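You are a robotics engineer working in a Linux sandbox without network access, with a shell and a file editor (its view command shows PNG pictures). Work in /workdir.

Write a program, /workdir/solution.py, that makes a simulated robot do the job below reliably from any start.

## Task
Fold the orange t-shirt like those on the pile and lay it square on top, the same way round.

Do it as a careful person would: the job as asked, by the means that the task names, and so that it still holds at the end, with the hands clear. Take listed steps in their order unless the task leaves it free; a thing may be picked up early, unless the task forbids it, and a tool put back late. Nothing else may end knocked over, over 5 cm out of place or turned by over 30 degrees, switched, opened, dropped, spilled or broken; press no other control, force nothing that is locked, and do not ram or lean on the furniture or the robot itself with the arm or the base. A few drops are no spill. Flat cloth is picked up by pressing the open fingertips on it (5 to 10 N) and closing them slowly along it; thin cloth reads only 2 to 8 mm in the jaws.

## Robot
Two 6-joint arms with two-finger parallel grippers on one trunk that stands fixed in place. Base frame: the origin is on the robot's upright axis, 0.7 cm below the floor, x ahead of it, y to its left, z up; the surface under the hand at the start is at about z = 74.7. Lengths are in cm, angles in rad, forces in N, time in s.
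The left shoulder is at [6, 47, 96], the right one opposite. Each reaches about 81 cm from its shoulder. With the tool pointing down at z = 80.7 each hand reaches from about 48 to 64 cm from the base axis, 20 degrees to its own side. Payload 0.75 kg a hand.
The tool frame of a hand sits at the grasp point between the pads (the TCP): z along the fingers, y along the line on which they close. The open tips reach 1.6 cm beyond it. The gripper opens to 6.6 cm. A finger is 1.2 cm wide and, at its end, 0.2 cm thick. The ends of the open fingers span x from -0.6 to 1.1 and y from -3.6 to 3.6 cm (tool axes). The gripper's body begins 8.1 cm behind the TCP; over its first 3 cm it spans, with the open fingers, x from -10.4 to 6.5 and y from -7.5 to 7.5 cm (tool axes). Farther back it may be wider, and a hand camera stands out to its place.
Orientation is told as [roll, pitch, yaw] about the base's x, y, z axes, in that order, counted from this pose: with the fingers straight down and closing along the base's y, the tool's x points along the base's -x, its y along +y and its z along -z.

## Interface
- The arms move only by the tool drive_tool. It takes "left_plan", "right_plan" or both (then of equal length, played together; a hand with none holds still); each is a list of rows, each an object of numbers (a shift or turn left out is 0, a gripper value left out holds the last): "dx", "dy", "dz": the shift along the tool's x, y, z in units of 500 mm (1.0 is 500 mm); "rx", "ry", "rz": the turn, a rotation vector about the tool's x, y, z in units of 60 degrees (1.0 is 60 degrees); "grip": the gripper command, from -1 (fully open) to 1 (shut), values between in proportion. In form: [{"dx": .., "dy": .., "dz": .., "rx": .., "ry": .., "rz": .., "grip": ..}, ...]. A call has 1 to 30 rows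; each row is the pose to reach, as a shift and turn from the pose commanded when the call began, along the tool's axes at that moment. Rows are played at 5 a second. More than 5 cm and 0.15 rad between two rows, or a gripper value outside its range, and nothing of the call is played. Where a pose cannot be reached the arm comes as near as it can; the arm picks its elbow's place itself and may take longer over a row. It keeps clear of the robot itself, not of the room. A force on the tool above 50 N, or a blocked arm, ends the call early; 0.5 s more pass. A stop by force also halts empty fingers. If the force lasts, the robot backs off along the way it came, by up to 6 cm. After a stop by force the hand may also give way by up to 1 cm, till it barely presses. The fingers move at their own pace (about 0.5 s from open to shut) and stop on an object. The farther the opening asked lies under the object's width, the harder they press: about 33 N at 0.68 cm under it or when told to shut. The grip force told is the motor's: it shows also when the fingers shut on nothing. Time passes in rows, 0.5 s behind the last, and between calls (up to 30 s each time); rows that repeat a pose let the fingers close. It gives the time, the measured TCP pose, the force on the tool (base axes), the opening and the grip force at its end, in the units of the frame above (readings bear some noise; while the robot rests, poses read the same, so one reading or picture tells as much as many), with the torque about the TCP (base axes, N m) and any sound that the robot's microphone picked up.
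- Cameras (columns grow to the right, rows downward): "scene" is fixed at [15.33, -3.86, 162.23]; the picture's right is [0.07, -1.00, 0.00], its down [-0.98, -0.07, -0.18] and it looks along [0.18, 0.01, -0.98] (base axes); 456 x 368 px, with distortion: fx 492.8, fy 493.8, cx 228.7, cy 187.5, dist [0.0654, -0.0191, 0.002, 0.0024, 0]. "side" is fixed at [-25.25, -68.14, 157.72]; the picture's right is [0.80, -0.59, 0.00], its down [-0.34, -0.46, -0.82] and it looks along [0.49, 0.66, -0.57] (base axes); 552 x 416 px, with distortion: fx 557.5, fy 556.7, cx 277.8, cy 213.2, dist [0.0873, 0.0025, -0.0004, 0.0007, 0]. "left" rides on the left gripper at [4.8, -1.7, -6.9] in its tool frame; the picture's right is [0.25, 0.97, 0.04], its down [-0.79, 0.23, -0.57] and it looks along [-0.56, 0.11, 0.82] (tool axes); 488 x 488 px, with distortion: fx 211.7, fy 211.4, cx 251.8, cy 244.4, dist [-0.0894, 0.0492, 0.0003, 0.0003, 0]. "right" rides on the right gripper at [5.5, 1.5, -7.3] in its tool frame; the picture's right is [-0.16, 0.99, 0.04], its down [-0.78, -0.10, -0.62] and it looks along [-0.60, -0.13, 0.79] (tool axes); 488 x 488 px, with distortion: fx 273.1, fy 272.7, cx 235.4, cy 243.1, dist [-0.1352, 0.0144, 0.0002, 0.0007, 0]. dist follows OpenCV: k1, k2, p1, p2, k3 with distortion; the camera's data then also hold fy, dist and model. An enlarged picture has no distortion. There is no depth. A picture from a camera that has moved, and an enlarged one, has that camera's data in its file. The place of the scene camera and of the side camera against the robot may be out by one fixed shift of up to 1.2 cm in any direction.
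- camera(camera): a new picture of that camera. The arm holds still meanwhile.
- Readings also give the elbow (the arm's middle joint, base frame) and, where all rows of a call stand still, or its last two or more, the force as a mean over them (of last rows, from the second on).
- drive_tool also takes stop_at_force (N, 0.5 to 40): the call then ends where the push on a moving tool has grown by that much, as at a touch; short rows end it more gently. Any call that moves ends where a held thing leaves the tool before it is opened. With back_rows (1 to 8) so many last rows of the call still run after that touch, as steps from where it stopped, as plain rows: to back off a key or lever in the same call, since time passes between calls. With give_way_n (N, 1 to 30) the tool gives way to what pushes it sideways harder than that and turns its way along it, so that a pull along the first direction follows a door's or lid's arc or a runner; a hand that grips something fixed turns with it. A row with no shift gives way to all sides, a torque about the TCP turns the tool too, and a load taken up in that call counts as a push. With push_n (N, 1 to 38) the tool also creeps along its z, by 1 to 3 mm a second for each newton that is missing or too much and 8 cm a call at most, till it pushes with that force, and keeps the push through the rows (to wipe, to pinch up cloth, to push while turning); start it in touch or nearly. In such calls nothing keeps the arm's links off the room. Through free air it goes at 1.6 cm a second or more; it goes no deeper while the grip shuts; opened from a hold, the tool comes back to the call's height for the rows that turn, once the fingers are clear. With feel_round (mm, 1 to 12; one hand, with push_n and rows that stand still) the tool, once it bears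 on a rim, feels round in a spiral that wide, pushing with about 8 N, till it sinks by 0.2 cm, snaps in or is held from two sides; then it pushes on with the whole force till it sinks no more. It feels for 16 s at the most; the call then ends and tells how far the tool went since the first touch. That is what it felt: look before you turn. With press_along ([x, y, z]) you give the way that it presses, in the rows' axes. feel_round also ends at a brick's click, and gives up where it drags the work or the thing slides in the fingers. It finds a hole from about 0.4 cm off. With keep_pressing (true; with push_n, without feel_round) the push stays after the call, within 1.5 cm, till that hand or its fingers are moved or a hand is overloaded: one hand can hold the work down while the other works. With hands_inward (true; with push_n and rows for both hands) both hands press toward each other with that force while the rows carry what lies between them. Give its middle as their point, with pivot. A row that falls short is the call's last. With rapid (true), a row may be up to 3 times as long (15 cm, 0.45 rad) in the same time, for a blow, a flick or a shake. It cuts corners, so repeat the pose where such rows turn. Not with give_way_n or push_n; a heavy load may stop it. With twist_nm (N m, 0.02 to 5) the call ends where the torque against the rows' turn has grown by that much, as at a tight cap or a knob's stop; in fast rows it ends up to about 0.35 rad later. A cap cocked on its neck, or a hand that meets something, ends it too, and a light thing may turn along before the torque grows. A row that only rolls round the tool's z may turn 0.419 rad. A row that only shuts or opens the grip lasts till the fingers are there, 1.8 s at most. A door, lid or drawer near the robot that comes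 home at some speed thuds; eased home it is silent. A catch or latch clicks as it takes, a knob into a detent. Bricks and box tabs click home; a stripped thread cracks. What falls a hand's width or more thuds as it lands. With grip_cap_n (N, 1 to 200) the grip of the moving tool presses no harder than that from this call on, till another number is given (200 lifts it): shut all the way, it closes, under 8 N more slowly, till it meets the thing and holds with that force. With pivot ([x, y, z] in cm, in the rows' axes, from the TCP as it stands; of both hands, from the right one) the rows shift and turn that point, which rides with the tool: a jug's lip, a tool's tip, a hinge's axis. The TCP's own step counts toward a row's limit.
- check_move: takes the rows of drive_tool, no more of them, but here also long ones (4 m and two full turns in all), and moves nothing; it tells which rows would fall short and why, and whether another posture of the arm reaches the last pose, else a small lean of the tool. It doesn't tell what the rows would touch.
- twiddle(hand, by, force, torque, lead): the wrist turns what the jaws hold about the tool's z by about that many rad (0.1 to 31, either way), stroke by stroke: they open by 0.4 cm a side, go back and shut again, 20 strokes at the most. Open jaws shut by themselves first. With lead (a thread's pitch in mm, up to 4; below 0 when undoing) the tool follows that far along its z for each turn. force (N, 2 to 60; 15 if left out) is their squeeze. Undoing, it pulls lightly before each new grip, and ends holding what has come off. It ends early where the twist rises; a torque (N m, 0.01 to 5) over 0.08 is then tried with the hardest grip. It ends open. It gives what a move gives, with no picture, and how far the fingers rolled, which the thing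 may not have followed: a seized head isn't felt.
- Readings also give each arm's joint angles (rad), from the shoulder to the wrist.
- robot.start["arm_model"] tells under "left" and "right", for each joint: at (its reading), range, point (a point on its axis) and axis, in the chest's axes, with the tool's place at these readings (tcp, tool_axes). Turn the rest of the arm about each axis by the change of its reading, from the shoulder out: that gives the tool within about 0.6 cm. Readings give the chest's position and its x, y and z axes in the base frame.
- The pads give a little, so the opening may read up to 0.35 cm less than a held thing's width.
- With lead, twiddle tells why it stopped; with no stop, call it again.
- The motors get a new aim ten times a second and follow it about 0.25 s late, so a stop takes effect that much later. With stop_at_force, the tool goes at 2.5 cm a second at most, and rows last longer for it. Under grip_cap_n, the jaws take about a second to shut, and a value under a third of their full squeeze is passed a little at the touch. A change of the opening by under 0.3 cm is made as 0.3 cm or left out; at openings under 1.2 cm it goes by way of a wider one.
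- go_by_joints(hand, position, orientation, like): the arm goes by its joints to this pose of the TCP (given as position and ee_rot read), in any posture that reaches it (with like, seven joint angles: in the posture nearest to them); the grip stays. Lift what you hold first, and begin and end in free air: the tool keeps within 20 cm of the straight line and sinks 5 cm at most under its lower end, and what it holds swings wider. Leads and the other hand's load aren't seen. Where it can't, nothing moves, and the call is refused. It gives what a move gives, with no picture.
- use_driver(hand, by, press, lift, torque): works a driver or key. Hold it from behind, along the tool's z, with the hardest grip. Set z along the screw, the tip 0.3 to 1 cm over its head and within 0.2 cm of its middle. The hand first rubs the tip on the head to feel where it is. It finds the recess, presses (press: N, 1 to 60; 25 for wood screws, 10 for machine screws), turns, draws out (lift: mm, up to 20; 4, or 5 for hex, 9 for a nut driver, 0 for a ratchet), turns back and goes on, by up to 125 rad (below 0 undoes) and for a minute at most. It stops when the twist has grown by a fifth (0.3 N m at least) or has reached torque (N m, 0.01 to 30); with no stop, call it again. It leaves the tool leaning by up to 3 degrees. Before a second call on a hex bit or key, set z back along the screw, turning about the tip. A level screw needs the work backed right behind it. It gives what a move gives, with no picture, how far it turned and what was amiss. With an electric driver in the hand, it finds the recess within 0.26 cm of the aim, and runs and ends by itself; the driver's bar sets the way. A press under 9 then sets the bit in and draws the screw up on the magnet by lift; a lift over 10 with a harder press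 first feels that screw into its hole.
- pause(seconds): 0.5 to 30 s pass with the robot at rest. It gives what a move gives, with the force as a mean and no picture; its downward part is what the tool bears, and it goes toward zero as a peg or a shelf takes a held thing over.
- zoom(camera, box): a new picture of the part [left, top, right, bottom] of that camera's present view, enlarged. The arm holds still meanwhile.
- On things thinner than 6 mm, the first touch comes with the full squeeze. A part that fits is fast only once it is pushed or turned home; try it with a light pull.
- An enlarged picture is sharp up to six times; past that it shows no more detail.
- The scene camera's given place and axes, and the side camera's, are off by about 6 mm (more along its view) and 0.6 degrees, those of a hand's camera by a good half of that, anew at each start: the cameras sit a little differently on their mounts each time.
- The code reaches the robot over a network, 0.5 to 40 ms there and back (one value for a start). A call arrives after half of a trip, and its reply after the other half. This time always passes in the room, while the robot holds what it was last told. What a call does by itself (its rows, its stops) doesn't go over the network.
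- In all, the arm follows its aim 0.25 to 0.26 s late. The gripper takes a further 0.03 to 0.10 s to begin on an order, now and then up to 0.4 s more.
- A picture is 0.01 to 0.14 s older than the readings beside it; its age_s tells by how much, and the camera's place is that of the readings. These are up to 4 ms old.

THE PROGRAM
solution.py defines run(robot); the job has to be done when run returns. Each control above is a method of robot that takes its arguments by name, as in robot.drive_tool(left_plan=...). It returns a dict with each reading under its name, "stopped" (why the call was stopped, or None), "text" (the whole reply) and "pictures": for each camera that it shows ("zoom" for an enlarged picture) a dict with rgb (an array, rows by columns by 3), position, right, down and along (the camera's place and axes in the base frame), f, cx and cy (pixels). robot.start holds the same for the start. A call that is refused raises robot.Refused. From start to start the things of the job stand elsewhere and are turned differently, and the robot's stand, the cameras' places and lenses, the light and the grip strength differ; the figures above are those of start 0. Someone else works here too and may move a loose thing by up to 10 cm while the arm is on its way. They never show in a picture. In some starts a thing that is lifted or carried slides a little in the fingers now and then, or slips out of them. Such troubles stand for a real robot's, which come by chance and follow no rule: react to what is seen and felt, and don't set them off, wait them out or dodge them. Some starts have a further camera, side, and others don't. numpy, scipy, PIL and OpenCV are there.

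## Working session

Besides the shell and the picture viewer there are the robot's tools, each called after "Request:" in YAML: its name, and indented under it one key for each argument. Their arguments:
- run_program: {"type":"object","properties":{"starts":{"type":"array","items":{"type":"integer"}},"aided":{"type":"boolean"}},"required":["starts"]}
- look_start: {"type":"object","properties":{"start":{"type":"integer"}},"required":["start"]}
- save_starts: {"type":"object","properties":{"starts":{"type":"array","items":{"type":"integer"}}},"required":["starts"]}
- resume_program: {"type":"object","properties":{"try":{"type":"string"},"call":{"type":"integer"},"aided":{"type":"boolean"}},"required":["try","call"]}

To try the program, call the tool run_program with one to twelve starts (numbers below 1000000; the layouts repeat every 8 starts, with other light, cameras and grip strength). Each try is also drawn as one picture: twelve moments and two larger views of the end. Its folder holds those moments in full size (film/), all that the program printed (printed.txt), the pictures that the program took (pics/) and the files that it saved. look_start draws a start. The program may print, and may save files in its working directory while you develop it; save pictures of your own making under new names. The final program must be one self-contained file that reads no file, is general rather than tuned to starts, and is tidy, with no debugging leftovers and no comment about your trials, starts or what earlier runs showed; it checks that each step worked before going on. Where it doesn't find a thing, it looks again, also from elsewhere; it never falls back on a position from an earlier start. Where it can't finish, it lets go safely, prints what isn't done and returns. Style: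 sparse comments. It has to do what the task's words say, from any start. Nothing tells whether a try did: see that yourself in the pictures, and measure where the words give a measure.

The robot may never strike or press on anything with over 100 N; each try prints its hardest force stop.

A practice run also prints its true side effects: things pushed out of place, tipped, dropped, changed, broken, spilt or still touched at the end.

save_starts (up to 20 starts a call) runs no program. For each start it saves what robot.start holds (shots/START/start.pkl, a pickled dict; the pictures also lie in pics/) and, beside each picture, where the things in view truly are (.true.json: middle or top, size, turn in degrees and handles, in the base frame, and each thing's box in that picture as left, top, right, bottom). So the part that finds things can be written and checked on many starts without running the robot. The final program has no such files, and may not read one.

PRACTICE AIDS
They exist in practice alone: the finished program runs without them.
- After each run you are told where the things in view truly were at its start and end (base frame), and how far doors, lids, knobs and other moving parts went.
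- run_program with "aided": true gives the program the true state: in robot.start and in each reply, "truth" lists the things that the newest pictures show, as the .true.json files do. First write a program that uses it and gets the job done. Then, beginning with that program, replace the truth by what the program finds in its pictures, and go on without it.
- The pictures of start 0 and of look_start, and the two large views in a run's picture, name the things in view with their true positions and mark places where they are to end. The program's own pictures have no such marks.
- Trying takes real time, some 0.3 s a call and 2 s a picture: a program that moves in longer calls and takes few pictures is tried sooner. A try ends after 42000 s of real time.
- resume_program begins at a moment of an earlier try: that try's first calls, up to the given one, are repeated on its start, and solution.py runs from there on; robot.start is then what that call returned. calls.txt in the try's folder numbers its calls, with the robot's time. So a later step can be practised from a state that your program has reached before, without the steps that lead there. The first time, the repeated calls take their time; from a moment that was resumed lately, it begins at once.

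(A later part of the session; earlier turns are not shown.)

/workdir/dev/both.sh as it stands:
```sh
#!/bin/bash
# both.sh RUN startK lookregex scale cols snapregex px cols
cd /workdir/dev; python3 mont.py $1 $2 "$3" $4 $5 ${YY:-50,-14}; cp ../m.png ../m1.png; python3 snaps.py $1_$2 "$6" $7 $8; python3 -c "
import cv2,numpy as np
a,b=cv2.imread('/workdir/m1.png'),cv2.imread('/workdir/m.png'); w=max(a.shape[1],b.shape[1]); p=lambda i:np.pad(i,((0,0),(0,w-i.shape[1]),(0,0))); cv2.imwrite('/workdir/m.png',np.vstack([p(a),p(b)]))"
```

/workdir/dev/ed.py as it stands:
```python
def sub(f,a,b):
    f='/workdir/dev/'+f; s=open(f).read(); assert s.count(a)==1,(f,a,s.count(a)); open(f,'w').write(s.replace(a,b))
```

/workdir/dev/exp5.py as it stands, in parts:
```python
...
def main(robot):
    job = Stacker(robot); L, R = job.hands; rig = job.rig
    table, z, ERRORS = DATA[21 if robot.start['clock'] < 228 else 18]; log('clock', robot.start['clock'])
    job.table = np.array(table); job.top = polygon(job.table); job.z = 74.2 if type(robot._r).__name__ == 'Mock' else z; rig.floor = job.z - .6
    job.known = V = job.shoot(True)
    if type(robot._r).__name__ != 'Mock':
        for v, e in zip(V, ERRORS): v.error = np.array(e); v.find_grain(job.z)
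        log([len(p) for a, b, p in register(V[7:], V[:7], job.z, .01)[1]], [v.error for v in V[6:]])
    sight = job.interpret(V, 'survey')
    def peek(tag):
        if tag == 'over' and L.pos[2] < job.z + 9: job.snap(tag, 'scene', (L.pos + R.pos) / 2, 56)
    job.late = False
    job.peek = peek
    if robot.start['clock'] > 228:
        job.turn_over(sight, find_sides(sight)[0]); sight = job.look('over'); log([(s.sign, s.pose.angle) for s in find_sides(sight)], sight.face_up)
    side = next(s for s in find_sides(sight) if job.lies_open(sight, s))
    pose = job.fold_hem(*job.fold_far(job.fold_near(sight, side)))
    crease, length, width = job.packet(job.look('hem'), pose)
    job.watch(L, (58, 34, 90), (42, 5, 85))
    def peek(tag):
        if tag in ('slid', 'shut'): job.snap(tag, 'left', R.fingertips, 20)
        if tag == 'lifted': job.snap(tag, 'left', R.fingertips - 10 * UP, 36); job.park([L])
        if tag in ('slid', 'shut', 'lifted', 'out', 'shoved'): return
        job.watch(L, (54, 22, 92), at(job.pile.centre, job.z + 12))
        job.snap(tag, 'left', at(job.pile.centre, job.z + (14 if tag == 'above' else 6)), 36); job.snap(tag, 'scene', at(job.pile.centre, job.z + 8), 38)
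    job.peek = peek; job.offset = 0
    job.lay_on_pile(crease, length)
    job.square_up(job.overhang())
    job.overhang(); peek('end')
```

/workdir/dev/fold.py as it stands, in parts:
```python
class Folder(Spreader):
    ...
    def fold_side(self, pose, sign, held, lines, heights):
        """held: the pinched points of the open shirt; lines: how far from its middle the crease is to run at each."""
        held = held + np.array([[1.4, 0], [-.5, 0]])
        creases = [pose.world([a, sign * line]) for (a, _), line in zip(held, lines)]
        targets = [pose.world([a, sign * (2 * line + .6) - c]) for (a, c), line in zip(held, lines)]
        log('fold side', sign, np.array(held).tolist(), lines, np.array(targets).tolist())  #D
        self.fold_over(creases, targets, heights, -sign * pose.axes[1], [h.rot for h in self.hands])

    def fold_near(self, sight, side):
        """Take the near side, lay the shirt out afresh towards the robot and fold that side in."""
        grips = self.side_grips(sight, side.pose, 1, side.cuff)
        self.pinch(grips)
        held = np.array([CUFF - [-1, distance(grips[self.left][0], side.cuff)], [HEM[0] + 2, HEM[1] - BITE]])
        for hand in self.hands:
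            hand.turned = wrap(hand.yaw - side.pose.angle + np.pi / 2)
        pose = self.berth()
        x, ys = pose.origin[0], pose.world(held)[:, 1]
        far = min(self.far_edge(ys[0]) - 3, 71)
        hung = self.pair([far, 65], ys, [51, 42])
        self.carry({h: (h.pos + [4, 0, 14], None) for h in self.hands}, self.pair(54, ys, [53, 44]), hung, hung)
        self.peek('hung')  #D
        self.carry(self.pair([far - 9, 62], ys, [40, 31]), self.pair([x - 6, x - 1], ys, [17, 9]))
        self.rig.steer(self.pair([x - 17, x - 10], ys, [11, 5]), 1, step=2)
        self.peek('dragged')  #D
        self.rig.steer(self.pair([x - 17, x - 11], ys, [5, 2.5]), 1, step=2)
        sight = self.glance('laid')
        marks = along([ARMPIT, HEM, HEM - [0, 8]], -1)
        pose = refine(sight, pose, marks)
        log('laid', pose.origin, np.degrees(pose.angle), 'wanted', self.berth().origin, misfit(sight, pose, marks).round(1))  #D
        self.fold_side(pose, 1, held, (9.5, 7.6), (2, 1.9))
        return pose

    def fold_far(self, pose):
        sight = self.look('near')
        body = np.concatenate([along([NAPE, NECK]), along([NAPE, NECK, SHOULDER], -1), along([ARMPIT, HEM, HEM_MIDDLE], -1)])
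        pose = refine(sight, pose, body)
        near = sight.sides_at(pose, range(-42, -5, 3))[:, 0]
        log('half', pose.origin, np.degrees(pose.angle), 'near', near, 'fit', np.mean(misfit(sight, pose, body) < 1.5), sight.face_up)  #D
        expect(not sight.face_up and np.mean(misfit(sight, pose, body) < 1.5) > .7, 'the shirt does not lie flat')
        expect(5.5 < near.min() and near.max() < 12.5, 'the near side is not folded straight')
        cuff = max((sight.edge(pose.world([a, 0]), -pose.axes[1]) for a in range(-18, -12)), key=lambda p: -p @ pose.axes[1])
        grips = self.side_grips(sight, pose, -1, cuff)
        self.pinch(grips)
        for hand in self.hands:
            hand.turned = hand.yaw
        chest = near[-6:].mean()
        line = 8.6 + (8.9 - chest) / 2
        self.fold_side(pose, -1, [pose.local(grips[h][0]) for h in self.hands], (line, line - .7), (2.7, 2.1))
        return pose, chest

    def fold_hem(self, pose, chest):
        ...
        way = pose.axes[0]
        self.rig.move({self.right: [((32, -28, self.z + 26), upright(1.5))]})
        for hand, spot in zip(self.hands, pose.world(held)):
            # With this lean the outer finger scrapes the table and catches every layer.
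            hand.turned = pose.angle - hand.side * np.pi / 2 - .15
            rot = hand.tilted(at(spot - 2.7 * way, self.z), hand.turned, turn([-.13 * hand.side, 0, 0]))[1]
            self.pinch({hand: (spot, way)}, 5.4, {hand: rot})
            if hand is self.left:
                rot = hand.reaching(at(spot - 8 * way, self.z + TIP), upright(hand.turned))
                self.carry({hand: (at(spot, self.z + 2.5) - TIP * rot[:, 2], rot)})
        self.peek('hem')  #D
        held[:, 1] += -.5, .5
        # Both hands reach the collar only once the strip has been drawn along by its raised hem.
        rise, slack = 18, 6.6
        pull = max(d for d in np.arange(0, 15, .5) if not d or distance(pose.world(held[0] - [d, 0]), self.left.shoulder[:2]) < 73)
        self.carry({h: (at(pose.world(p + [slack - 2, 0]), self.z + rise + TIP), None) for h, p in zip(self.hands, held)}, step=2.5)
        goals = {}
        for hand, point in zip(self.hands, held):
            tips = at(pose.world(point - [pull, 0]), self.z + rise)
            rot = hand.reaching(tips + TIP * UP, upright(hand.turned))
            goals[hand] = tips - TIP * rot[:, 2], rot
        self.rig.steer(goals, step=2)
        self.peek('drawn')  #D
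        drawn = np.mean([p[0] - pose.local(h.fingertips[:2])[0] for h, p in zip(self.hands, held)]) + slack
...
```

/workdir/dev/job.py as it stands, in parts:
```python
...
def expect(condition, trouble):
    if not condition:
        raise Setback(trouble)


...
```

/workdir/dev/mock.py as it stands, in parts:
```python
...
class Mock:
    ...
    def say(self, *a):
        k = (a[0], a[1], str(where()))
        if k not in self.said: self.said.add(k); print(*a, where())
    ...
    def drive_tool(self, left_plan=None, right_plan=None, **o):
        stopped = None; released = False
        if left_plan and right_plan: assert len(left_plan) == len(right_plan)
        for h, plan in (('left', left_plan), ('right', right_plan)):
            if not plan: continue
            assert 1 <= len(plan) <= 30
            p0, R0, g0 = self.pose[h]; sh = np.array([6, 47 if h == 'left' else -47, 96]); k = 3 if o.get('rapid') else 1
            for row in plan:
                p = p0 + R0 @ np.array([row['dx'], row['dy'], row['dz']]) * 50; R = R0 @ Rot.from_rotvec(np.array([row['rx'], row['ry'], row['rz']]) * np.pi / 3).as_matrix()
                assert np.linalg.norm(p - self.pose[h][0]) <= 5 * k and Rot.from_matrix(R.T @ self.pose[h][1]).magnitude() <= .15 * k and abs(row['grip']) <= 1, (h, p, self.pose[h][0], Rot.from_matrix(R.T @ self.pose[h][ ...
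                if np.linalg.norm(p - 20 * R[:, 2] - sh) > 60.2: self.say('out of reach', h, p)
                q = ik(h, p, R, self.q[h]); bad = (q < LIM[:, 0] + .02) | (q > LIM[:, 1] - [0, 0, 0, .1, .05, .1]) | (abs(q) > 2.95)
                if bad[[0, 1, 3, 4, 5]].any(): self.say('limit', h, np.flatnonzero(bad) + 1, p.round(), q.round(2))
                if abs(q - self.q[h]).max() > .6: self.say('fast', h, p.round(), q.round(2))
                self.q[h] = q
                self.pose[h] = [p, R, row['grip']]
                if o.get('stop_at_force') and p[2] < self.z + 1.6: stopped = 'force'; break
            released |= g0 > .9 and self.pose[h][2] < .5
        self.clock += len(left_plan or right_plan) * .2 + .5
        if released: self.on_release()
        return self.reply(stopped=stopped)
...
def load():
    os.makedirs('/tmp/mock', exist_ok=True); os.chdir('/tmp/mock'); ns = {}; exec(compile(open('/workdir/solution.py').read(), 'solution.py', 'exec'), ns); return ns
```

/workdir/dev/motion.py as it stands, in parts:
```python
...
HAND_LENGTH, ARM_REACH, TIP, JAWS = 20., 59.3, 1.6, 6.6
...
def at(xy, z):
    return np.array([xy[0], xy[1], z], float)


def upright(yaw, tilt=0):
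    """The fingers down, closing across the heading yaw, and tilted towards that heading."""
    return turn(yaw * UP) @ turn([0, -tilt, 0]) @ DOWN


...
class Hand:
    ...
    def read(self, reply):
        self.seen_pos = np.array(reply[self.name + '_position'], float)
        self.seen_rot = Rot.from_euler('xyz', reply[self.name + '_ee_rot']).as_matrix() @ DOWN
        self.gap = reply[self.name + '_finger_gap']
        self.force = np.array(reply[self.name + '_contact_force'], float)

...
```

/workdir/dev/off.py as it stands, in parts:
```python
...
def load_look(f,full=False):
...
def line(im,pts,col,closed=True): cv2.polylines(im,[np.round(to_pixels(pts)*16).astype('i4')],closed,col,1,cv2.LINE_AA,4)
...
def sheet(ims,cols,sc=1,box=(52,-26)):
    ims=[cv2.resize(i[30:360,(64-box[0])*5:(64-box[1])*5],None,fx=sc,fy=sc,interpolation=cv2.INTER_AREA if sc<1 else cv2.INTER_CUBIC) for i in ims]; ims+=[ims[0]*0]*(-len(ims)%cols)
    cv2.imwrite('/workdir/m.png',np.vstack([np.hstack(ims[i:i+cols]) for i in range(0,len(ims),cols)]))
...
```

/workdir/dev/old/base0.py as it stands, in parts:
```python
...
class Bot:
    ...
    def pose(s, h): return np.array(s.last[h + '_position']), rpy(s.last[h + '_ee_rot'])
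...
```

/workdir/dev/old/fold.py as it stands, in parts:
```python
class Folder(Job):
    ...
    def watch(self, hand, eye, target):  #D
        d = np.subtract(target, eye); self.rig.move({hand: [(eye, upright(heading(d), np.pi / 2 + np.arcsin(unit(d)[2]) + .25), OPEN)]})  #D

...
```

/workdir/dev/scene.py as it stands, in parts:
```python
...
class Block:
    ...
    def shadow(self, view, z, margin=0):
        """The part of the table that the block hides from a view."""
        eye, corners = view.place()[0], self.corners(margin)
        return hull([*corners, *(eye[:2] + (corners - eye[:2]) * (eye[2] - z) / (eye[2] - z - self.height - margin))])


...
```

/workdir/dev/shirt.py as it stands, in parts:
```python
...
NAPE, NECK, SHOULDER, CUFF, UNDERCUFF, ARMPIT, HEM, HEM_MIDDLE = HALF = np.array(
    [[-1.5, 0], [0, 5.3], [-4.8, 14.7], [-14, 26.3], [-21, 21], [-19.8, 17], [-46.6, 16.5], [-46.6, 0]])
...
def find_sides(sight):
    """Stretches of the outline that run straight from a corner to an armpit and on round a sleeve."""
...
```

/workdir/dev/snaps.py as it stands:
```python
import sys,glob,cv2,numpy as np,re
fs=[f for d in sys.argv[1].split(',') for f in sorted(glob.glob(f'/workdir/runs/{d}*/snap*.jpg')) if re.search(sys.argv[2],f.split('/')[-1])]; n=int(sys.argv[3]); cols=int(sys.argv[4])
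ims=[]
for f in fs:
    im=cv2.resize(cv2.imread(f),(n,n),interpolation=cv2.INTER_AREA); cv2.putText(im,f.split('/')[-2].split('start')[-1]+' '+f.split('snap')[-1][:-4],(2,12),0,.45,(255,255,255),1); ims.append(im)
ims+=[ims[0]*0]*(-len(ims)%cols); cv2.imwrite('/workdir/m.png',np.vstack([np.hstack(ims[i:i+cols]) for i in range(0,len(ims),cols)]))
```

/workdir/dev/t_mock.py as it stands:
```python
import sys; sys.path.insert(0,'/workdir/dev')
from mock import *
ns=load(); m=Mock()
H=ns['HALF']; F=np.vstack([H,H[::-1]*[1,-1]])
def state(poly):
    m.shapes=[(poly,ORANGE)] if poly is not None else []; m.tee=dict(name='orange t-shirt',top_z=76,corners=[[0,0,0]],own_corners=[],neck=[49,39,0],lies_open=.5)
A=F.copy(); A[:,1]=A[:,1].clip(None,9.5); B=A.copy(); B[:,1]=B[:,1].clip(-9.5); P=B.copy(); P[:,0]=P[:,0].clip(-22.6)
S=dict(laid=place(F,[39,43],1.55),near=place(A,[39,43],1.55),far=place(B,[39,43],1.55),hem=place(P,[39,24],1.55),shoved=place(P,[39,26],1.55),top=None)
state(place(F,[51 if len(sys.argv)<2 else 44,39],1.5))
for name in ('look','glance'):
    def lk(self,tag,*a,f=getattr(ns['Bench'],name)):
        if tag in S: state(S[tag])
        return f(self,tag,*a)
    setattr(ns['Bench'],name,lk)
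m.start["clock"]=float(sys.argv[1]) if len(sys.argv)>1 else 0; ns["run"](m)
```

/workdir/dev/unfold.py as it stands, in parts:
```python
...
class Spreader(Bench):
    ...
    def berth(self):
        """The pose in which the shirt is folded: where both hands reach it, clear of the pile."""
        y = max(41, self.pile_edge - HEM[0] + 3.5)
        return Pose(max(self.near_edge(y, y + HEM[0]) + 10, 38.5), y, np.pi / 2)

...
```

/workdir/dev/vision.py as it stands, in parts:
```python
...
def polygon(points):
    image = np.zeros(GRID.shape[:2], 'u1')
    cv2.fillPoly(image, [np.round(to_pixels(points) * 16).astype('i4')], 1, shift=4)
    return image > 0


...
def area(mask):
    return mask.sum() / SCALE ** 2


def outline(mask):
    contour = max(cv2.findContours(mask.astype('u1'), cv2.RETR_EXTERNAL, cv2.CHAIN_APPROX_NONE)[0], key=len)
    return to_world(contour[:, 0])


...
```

```bash
cd /workdir/dev; grep -v "^  [lr] " ../runs/019_start21/log.txt | cut -c1-300 | sed -n 6,42p; ./both.sh 019 start21 "near|far|hem" 1.3 3 "." 250 6
```

```text
pinch left [28.1 31. ] 1 [  0.   0. -89.]
pinch right [35.95 -3.11] 1 [ 0.  0. 91.]
LOOK 2 laid area 1350 [[54.8, -7.1, 75.5], [27.3, -2.4, 76.9], [21.7, 28.7, 80.4], [63.8, 27.1, 74.7]] [39.3, 38.0, 74.4] 0.85 real 166
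laid [39.54 38.52] 89.25264552924327 wanted [38.5 41. ] [0.5 0.4 0.3 0.2 0.1 0.1 0.3 0.3 0.2 0.2 0.3 0.4 0.3 0.3 0.2 0.2 0.2 0.3 0.1 0.2 0.2 0.2 0.3 0.3 0.1 0.1 0.7 0.5 0.1 0.2 0.1 0.1 0.2 0.2 0.2]
fold side 1 [[-11.6, 22.079495702261617], [-45.1, 12.6]] (9.5, 7.6) [[41.864127528623214, 26.889723532599003], [35.74816019433518, -6.5333465687236725]]
LOOK 4 near area 1250 [[57.3, -7.2, 75.0], [36.5, -6.0, 76.6], [44.0, 26.3, 76.7], [63.3, 26.9, 74.8]] [38.8, 37.4, 74.1] 0.69 real 273
half [39.2  38.23] 91.23775949047428 near [8.8 9.  9.1 9.3 9.2 9.1 9.1 9.  8.9 8.7 8.6 8.4 8. ] fit 1.0 False
pinch left [60.77 25.7 ] -179 [  0. -19. -89.]
pinch right [53.48 -7.07] -179 [  0. -21.  81.]
fold side -1 [[-11.6, -21.3], [-46.099999999999994, -13.299999999999999]] (np.float64(8.75), np.float64(8.05)) [[36.24858100457278, 26.56720863050547], [43.59228577920677, -7.782172734855649]]
LOOK 6 far area 860 [[43.3, -7.8, 76.5], [36.4, -5.9, 76.6], [43.4, 26.0, 76.5], [34.3, 26.7, 76.2]] [39.4, 37.3, 74.0] 0.48 real 427
strip [40.11 38.7 ] 90.57730567736782 widths [19.2 19.5 19.3 19.3 19.3 19.  18.9 18.8 18.7 18.5 18.1 17.8 17.1] middles [-0.4  -0.25 -0.05 -0.05  0.15 -0.    0.05  0.1   0.05 -0.05 -0.05 -0.1  -0.15] hems [-47.5 -48.2] chest 8.6
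pinch left [48.35 -5.72] 91 [-23. -27.  -0.]
pinch right [34.06 -6.56] 91 [ -7.  -0. 172.]
  ! None ['left hand out of reach, approached as far as the arm can: row 2 (row 2: joint 6 at its end (1 is at the shoulder); short by 1.0 cm and 0.035 rad)']
  ! None ['left hand out of reach, approached as far as the arm can: row 1 (row 1: joint 6 at its end (1 is at the shoulder); short by 1.8 cm and 0.052 rad)']
LOOK 7 drawn area 481 [[48.0, -4.4, 91.8], [37.4, -5.8, 91.6], [44.5, 19.3, 76.5], [35.4, 20.0, 76.2]] [40.3, 30.7, 74.0] 0.42 real 590
drawn 6.010861369538981 pull 6.0 true 6.661080993352353 [np.float64(17.437646554043198), np.float64(17.45139493581344)]
  ! None ['left hand out of reach, approached as far as the arm can: row 1 (row 1: joint 6 at its end (1 is at the shoulder); short by 1.1 cm and 0.087 rad)']
  ! None ['left hand out of reach, approached as far as the arm can: row 1 (row 1: joint 6 at its end (1 is at the shoulder); short by 1.2 cm and 0.105 rad)']
  ! None ['left hand out of reach, approached as far as the arm can: row 2 (row 2: joint 6 at its end (1 is at the shoulder); short by 1.7 cm and 0.07 rad)']
  ! None ['left hand out of reach, approached as far as the arm can: row 2 (row 2: joint 6 at its end (1 is at the shoulder); short by 1.8 cm and 0.07 rad)']
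  ! None ['left hand out of reach, approached as far as the arm can: row 2 (row 2: joint 6 at its end (1 is at the shoulder); short by 1.3 cm and 0.017 rad)']
  ! None ['left hand out of reach, approached as far as the arm can: row 1 (row 1: joint 6 at its end (1 is at the shoulder); short by 1.3 cm and 0.017 rad)']
LOOK 8 hem area 700 [[41.2, -7.1, 77.6], [34.0, 8.5, 77.6], [44.5, 19.3, 76.5], [35.4, 20.0, 76.2]] [40.3, 30.7, 74.0] 0.4 real 647
packet [41.32 11.41] 77.50159028134652 size 37.5 19.2 fill 0.97 [[ 11.8  19.2  20.1  20.8  19.6  19.1  18.7  19. ]
 [-19.  -19.1 -18.2 -17.7 -17.2 -16.5 -16.  -15.3]] [[  8.6   8.8   9.2   9.5   9.7   9.8  10.   10.3]
 [-11.9 -11.1 -10.5  -9.9  -9.3  -9.   -8.4  -8.1]] [[31.0, -2.4, 75.0], [48.7, -9.7, 77.6], [49.1, 29.1, 75.3], [33.1, 30.6, 74.6]] 7.150000000000006
offset -0.38058839628870783
LOOK 16 top area 161 [[31.2, -15.7, 74.0], [41.6, -24.0, 80.3], [42.3, -10.4, 80.4], [36.8, -18.1, 77.9]] [37.4, -17.6, 74.0] 0.2 real 1233
overhang [[-0.7258058243116015, 0.6741941756884007], [-1.3258058243115993, 0.2741941756884003], [-2.471225618370619, -0.8712256183706213], [12.028774381629377, 8.128774381629382]] lime []
true [[-17.2, -8.2], [-4.5, -7.4], [-2.1, 9.3], [-23.2, 9.7]] pile [[-10.3, 7.5], [-8.5, -11.0], [11.0, -6.9], [8.4, 11.7]] neck [-16.43   1.17] thick 4.599999999999994
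shove [ 28.17 -18.12] [ 41.66 -19.08] True
LOOK 17 top area 90 [[36.2, -17.7, 74.0], [45.3, -24.0, 81.2], [44.6, -9.9, 80.7], [40.4, -18.6, 77.8]] [39.3, -17.1, 74.0] 0.19 real 1363
overhang [[-0.42580582431160074, 1.6741941756884007], [-1.2258058243115997, 0.2741941756884003], [-1.871225618370616, -0.47122561837061916], [7.628774381629386, 2.8287743816293816]] lime []
true [[-11.7, -8.6], [0.0, -6.0], [0.2, 10.7], [-20.9, 7.2]] pile [[-9.1, 7.7], [-7.7, -10.8], [11.5, -7.0], [9.4, 11.6]] neck [-14.57   1.81] thick 4.300000000000011
real 1369.1945073604584
```

View /workdir/m.png

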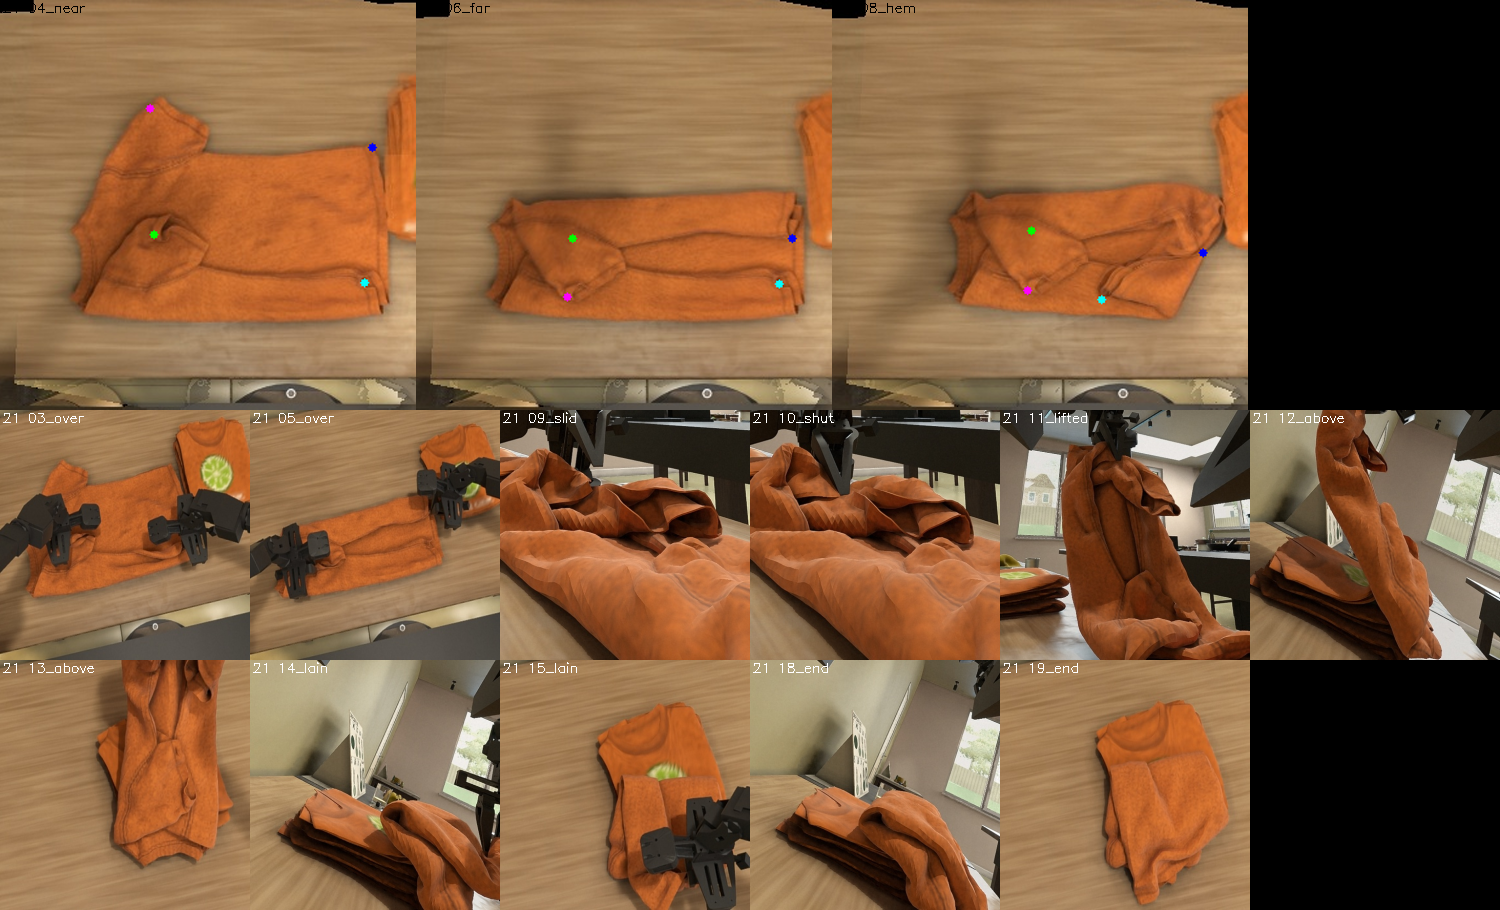

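```bash
cd /workdir/dev; cat ik.py; python3 - <<'E'
import pickle,numpy as np
np.set_printoptions(precision=2,suppress=True,linewidth=200)
T=pickle.load(open('../runs/019_start21/track.pkl','rb'))
L=[t for t in T if t[0]=='left']
k=next(i for i,t in enumerate(L) if t[7])
for t in L[k-8:k+4]: print(len(t[1]),t[3],t[4][:,2],np.array(t[2]),t[6],t[7])
E
grep -n "push_n" ../runs/019_start21/calls.txt | cut -c1-120 | tail -8;  sed -n '300,330p' ../runs/019_start21/calls.txt | cut -c1-100
```

```text
import numpy as np
from scipy.spatial.transform import Rotation as Rot
DOWN = np.diag([-1., 1., -1.]); M0 = Rot.from_euler('y', np.pi / 2).as_matrix().T @ DOWN
LIM = np.array([[-3.054, 3.054], [-1.815, 1.2217], [.035, 3.107], [-3.054, 3.054], [-1.833, 2.199], [-3.054, 3.054]])
def ik(hand, p, R, prev=None):
    w = p - 20 * R[:, 2] - [6, 47 if hand == 'left' else -47, 96]; d = min(np.linalg.norm(w), 60.55); j1 = np.arctan2(w[1], w[0])
    e = np.arcsin(w[2] / np.linalg.norm(w)); a = np.arccos((30.6**2 + d * d - 900) / (2 * 30.6 * d)); b = np.arccos((900 + d * d - 30.6**2) / (60 * d))
    j2 = 1.375 - e - a; pitch = b - e; j3 = pitch + np.pi / 2 - j2
    q = Rot.from_matrix(Rot.from_euler('ZY', [j1, pitch]).as_matrix().T @ R @ M0.T).as_euler('XYX')
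    if prev is not None:
        c = [prev[3:] + (k - prev[3:] + np.pi) % (2 * np.pi) - np.pi for k in (q, np.array([q[0] + np.pi, -q[1], q[2] + np.pi]))]
        q = min(c, key=lambda k: abs(k - prev[3:]).sum())
    return np.array([j1, j2, j3, *q])
if __name__ == '__main__':
    import pickle
    T = pickle.load(open('/workdir/runs/009_start21/track.pkl', 'rb'))
    print(np.abs([ik(t[0], t[3], t[4], np.delete(t[2], 2)) - np.delete(t[2], 2) for t in T]).max(0))
    def upright(y, t=0): return Rot.from_euler('ZY', [y, -t]).as_matrix() @ DOWN
    for (x, y), a in list(zip([(49.4,-36.4),(48.4,-26.4),(41.8,-33.2),(47,-44.6),(38.6,-38),(53.8,-19.7),(50.9,-34.5),(42.7,-45.1)], [24,-36,41,-83,48,-2,18,33])) + [((45, -35), a) for a in (70, 90, 135, 180, -135)]:
        a = np.radians(a); out = []
        for flip in (1, -1):
            for t in (0, .3, .6, .8):
                R = upright(a, t) @ Rot.from_euler('z', -flip * np.pi / 2).as_matrix(); q = ik('right', np.array([x - 17 * np.cos(a), y - 17 * np.sin(a), 84]), R); out.append('%4.1f/%4.1f' % (q[4], q[5]))
            out.append('|')
        print(round(np.degrees(a)), *out)
3 [ 37.57  20.06 119.34] [ 0.13  0.02 -0.99] [ 0.76  0.3   0.    0.69 -0.12  2.06  0.71] {} False
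3 [ 41.2   19.02 119.53] [ 0.32  0.01 -0.95] [ 0.78  0.31  0.    0.72 -0.25  1.88  0.68] {} False
14 [46.57 -7.07 77.9 ] [ 0.41 -0.39 -0.83] [ 0.96  1.04  0.    0.93 -0.2   0.59  0.97] {} False
1 [47.03 -7.63 77.39] [ 0.42 -0.41 -0.81] [ 0.96  1.07  0.    0.9  -0.21  0.57  0.98] {} False
1 [47.13 -7.78 77.39] [ 0.43 -0.42 -0.8 ] [ 0.96  1.06  0.    0.92 -0.22  0.52  0.99] {} False
10 [47.01 -5.62 76.53] [ 0.43 -0.42 -0.8 ] [ 0.94  1.01  0.    1.06 -0.23  0.44  0.99] {'push_n': 6} False
4 [46.87 -4.11 77.09] [ 0.49 -0.71 -0.51] [ 0.87  0.93  0.    1.45 -0.29 -0.28  1.05] {} False
8 [48.57 -1.12 90.87] [ 0.49 -0.71 -0.5 ] [ 0.8   0.61  0.    1.54 -1.29 -0.14  2.04] {} False
6 [48.55 -2.92 92.14] [ 0.48 -0.69 -0.54] [ 0.83  0.62  0.    1.43 -2.29 -0.15  3.04] {} True
4 [48.6  -2.95 92.16] [ 0.48 -0.69 -0.55] [ 0.83  0.62  0.    1.42 -2.31 -0.15  3.05] {} True
10 [48.44 -2.99 92.06] [ 0.47 -0.69 -0.55] [ 0.83  0.62  0.    1.42 -2.3  -0.16  3.05] {} True
9 [48.31 -3.03 92.01] [ 0.46 -0.69 -0.55] [ 0.83  0.62  0.    1.42 -2.29 -0.17  3.04] {} True
300 310.1 s drive_tool
301 312.6 s drive_tool
302 314.7 s drive_tool
303 315.8 s drive_tool
304 316.5 s drive_tool
305 316.5 s zoom
306 316.5 s zoom
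307 316.5 s zoom
308 316.6 s zoom
309 317.4 s drive_tool
310 318.2 s drive_tool
311 319.1 s drive_tool
312 320.1 s drive_tool
313 321.9 s drive_tool
314 322.8 s drive_tool
315 323.5 s drive_tool
316 327.2 s go_by_joints
317 329.4 s go_by_joints
318 329.4 s zoom
319 329.4 s zoom
320 329.5 s zoom
321 329.5 s zoom
322 331.4 s drive_tool
323 331.4 s zoom
324 331.4 s zoom
325 331.5 s zoom
326 331.5 s zoom
327 332.8 s drive_tool
328 332.8 s zoom
329 332.9 s zoom
330 332.9 s zoom
```

```bash
cd /workdir/dev; python3 - <<'E'
from ed import sub
sub('unfold.py',"y = max(41, self.pile_edge - HEM[0] + 3.5)","y = max(42.5, self.pile_edge - HEM[0] + 5)")
sub('fold.py',"(9.5, 7.6), (2, 1.9)","(9.8, 7.1), (2, 1.9)")
sub('fold.py',"[[1.4, 0], [-.5, 0]]","[[1.9, 0], [-.3, 0]]")
sub('fold.py',"line = 8.6 + (8.9 - chest) / 2","line = 8 + (8.9 - chest) / 2")
sub('fold.py',"(line, line - .7)","(line, line - 1.2)")
sub('fold.py',"at(spot - 8 * way, self.z + TIP)","at(spot - 2 * way, self.z + TIP)")
sub('fold.py',"rise, slack = 18, 6.6","rise, slack = 22, 10.2")
sub('fold.py',"self.z + rise + TIP), None) for h, p in zip(self.hands, held)}, step=2.5)","self.z + rise + TIP), upright(h.turned)) for h, p in zip(self.hands, held)}, step=2.5)")
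sub('mock.py',"                if abs(q - self.q[h])","                if abs(q[4]) < .2: self.say('singular', h, p.round(), q.round(2))\n                if abs(q - self.q[h])")
sub('exp5.py',"    job.watch(L, (58, 34, 90)","    expect(length < 26, 'long')\n    job.watch(L, (58, 34, 90)")
E
sed -i 's/\[39,43\]/[40,38.5]/g' t_mock.py
./build.sh motion vision scene shirt job unfold fold stack shim exp5; python3 t_mock.py 2>&1 | tail; grep -v "^  [lr] " /tmp/mock/log.txt | tail -1 | cut -c1-200
```

```text
1247 ../solution.py
real 18.430870294570923
```

Request:
resume_program:
  try: "007_start21"
  call: 188
  aided: true

```text
start 21: the program ran to its end; ended at 222 s after 28 calls; force stops 0; side effects: none; picture: runs/020_start21/film.png
truly, at the start (base frame, cm): orange t-shirt middle [46.9, 9.9, 76.9], its own corners (two of the hem, then the upper outer ends) [[41.6, 13.6, 74.0], [47.7, 13.1, 75.9], [52.3, 3.9, 73.9], [41.3, 17.0, 73.9]], the middle of its top edge [58.8, 10.7, 74.0], 20% lying open; folded orange t-shirt middle [53.8, -19.8, 78.7]; folded orange t-shirt middle [53.7, -20.4, 76.7]; folded orange t-shirt middle [54.3, -19.7, 74.8]
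truly, at the end (base frame, cm): orange t-shirt middle [47.1, 18.2, 74.4], its own corners (two of the hem, then the upper outer ends) [[62.2, -6.3, 75.3], [32.6, -2.6, 74.0], [24.7, 31.6, 75.8], [71.0, 24.5, 74.6]], the middle of its top edge [48.7, 38.8, 74.2], 89% lying open
    ~~~~^^^^^^^^^^^^^
  File "solution.py", line 1231, in main
    side = next(s for s in find_sides(sight) if job.lies_open(sight, s))
StopIteration
```

```bash
cd /workdir/dev; grep -v "^  [lr] \|^LOOK\|^pinch\|^laid" ../runs/020_start21/log.txt | cut -c1-300 | sed -n 5,42p; ./both.sh 020 start21 "near|far|hem" 1.3 3 "." 250 6
```

```text
Traceback (most recent call last):
  File "solution.py", line 1206, in run
    try: main(Shim(robot))
         ~~~~^^^^^^^^^^^^^
  File "solution.py", line 1231, in main
    side = next(s for s in find_sides(sight) if job.lies_open(sight, s))
StopIteration

real 20.67510485649109Traceback (most recent call last):
  File "/workdir/dev/mont.py", line 18, in <module>
    n=max(map(len,rows)); cv2.imwrite('/workdir/m.png',np.vstack([np.hstack(r+[r[0]*0]*(n-len(r))) for r in rows]))
ValueError: max() iterable argument is empty
Traceback (most recent call last):
  File "/workdir/dev/snaps.py", line 6, in <module>
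    ims+=[ims[0]*0]*(-len(ims)%cols); cv2.imwrite('/workdir/m.png',np.vstack([np.hstack(ims[i:i+cols]) for i in range(0,len(ims),cols)]))
          ~~~^^^
IndexError: list index out of range
```

View /workdir/m.png

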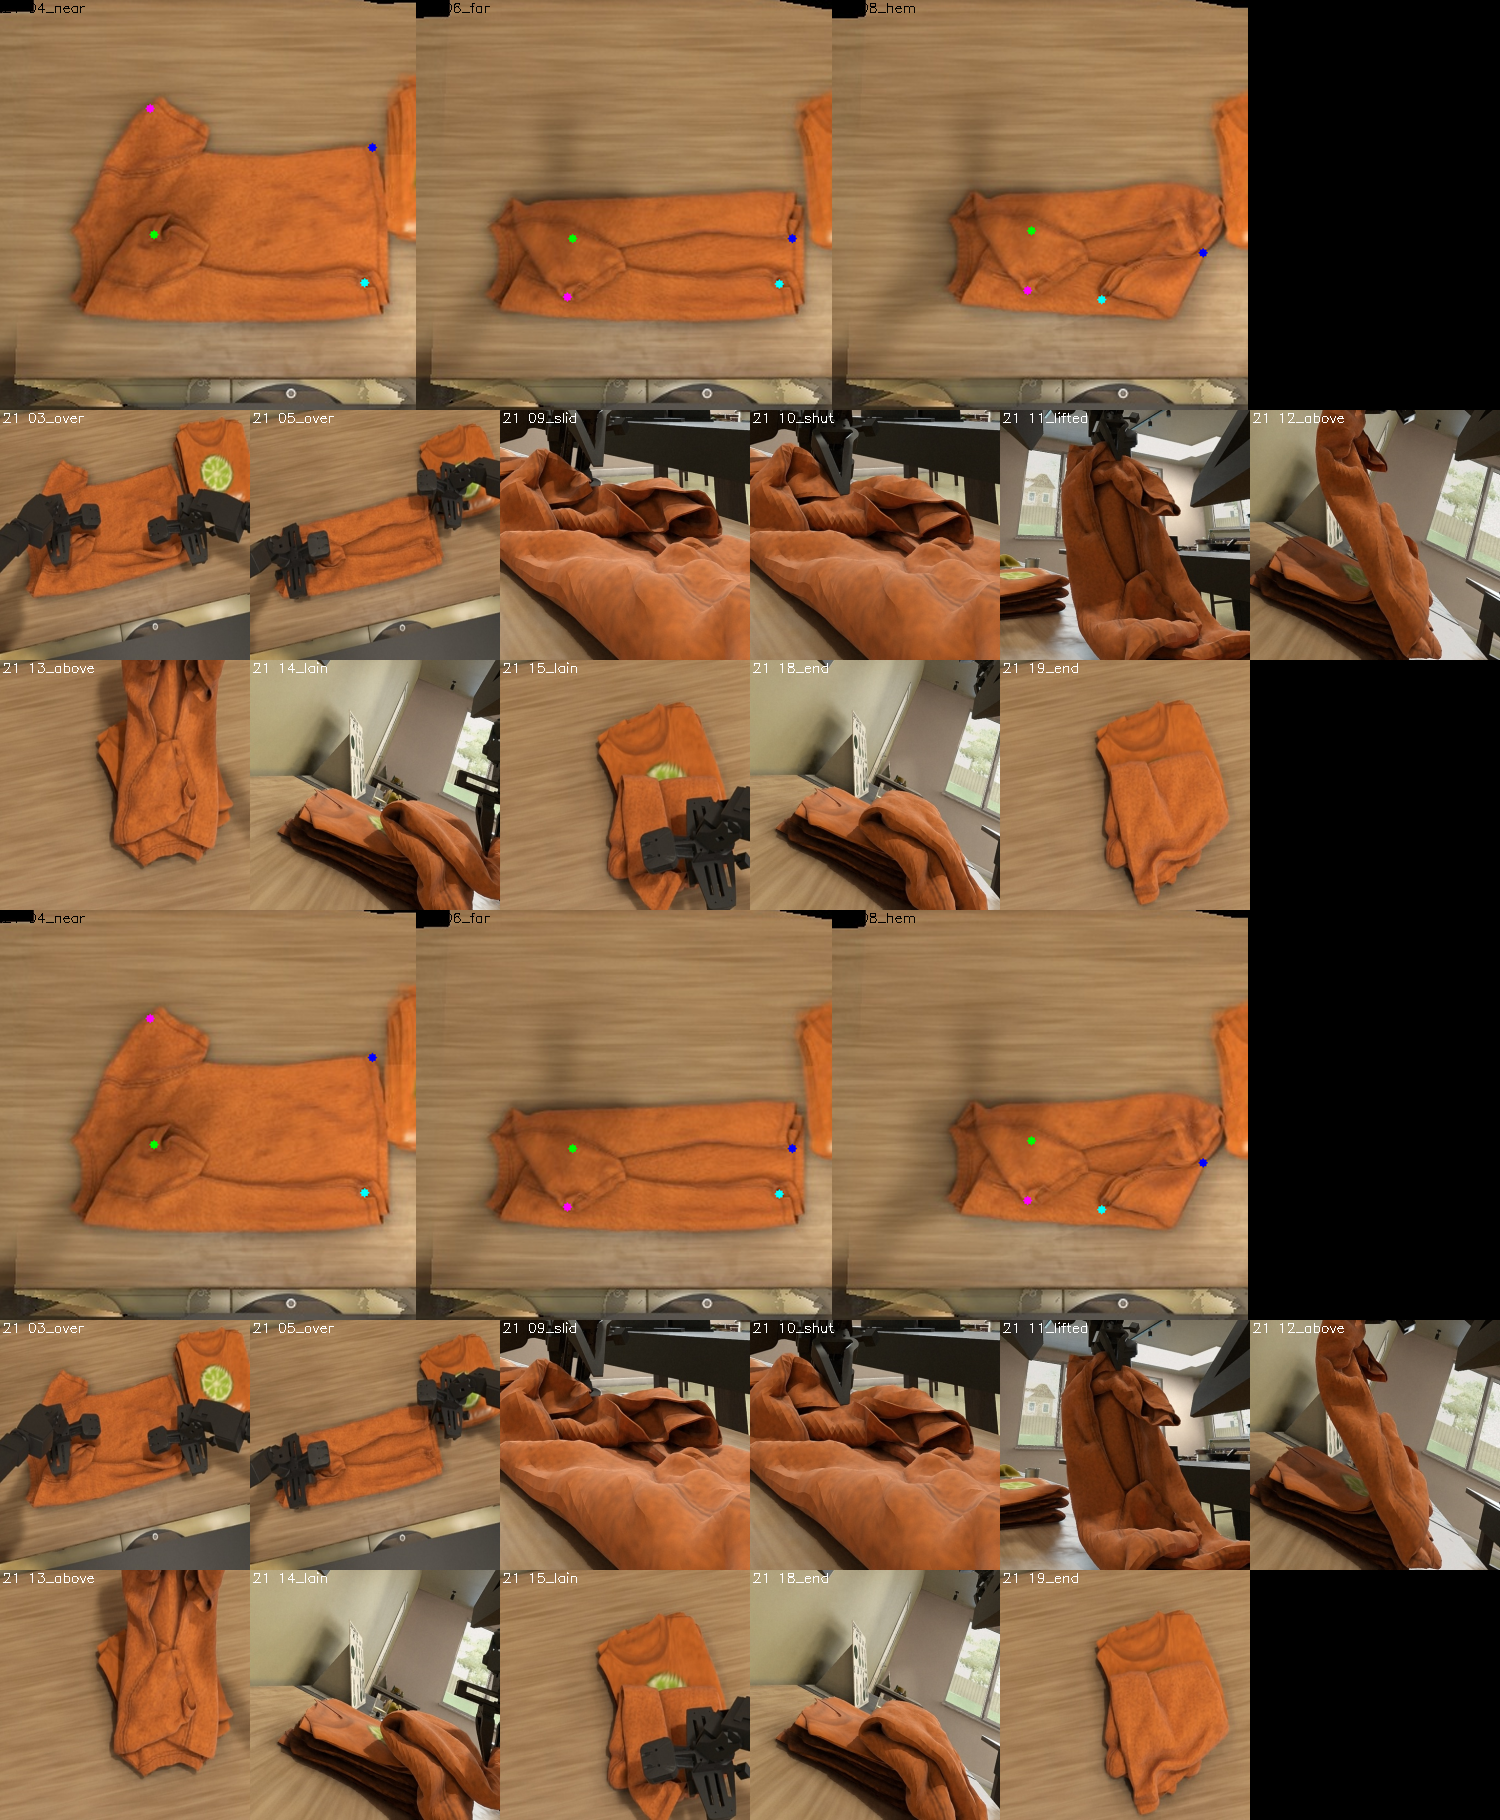

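```bash
cd /workdir/dev; sed -i 's|^cd /workdir/dev; |cd /workdir/dev; rm -f ../m.png ../m1.png; |' both.sh; grep -v "^  [lr] " ../runs/020_start21/log.txt | cut -c1-250 | sed -n 3,6p; cat > /tmp/a.py <<'E'
exec(open('/workdir/dev/off.py').read())
s,d=load_look(glob.glob('/workdir/runs/020_start21/look01*.pkl')[0],True)
print(s.area,s.face_up,[(k.sign,k.pose.angle,k.cuff,k.hem) for k in find_sides(s)])
ims=[]
for v in s.views:
    f=v.seen&~polygon(d['pile'].shadow(v,d['z'],.8)); print(area(v.green&f&s.mask),area(v.print&f&s.mask))
    im=v.rgb.clip(0,255).astype('u1')[...,::-1].copy(); im[v.green]=(0,255,0); im[v.print]=(255,0,0); line(im,outline(s.mask),(255,255,255)); ims.append(im)
sheet(ims,5,.6)
E
python3 /tmp/a.py
```

```text
[6, 0, 15, 0, 25, 4, 51, 19, 5, 46, 0, 54, 0, 40, 19] [array([ 0.02,  0.06,  0.05,  0.27, -0.19, -0.07]), array([0.05, 0.03, 0.05, 0.2 , 0.36, 0.01]), array([ 0.06,  0.01,  0.05, -0.33,  0.51, -0.07])]
pile [ 53.7  -19.88] -4 [21.91 19.95  5.4 ]
LOOK 1 survey area 1626 [[62.2, -6.3, 75.3], [32.6, -2.6, 74.0], [24.7, 31.6, 75.8], [71.0, 24.5, 74.6]] [48.7, 38.8, 74.2] 0.89 real 20
Traceback (most recent call last):
1626.32 False [(np.float32(-1.0), np.float64(1.5939790047652977), array([72.55, 25.69]), array([62., -6.])), (np.float32(1.0), np.float64(1.595856983403535), array([23.8 , 30.52]), array([32.6, -4. ]))]
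0.0 0.0
0.0 0.0
0.0 0.0
0.0 0.0
0.0 0.0
0.0 0.0
0.0 0.0
0.0 0.0
0.0 0.0
```

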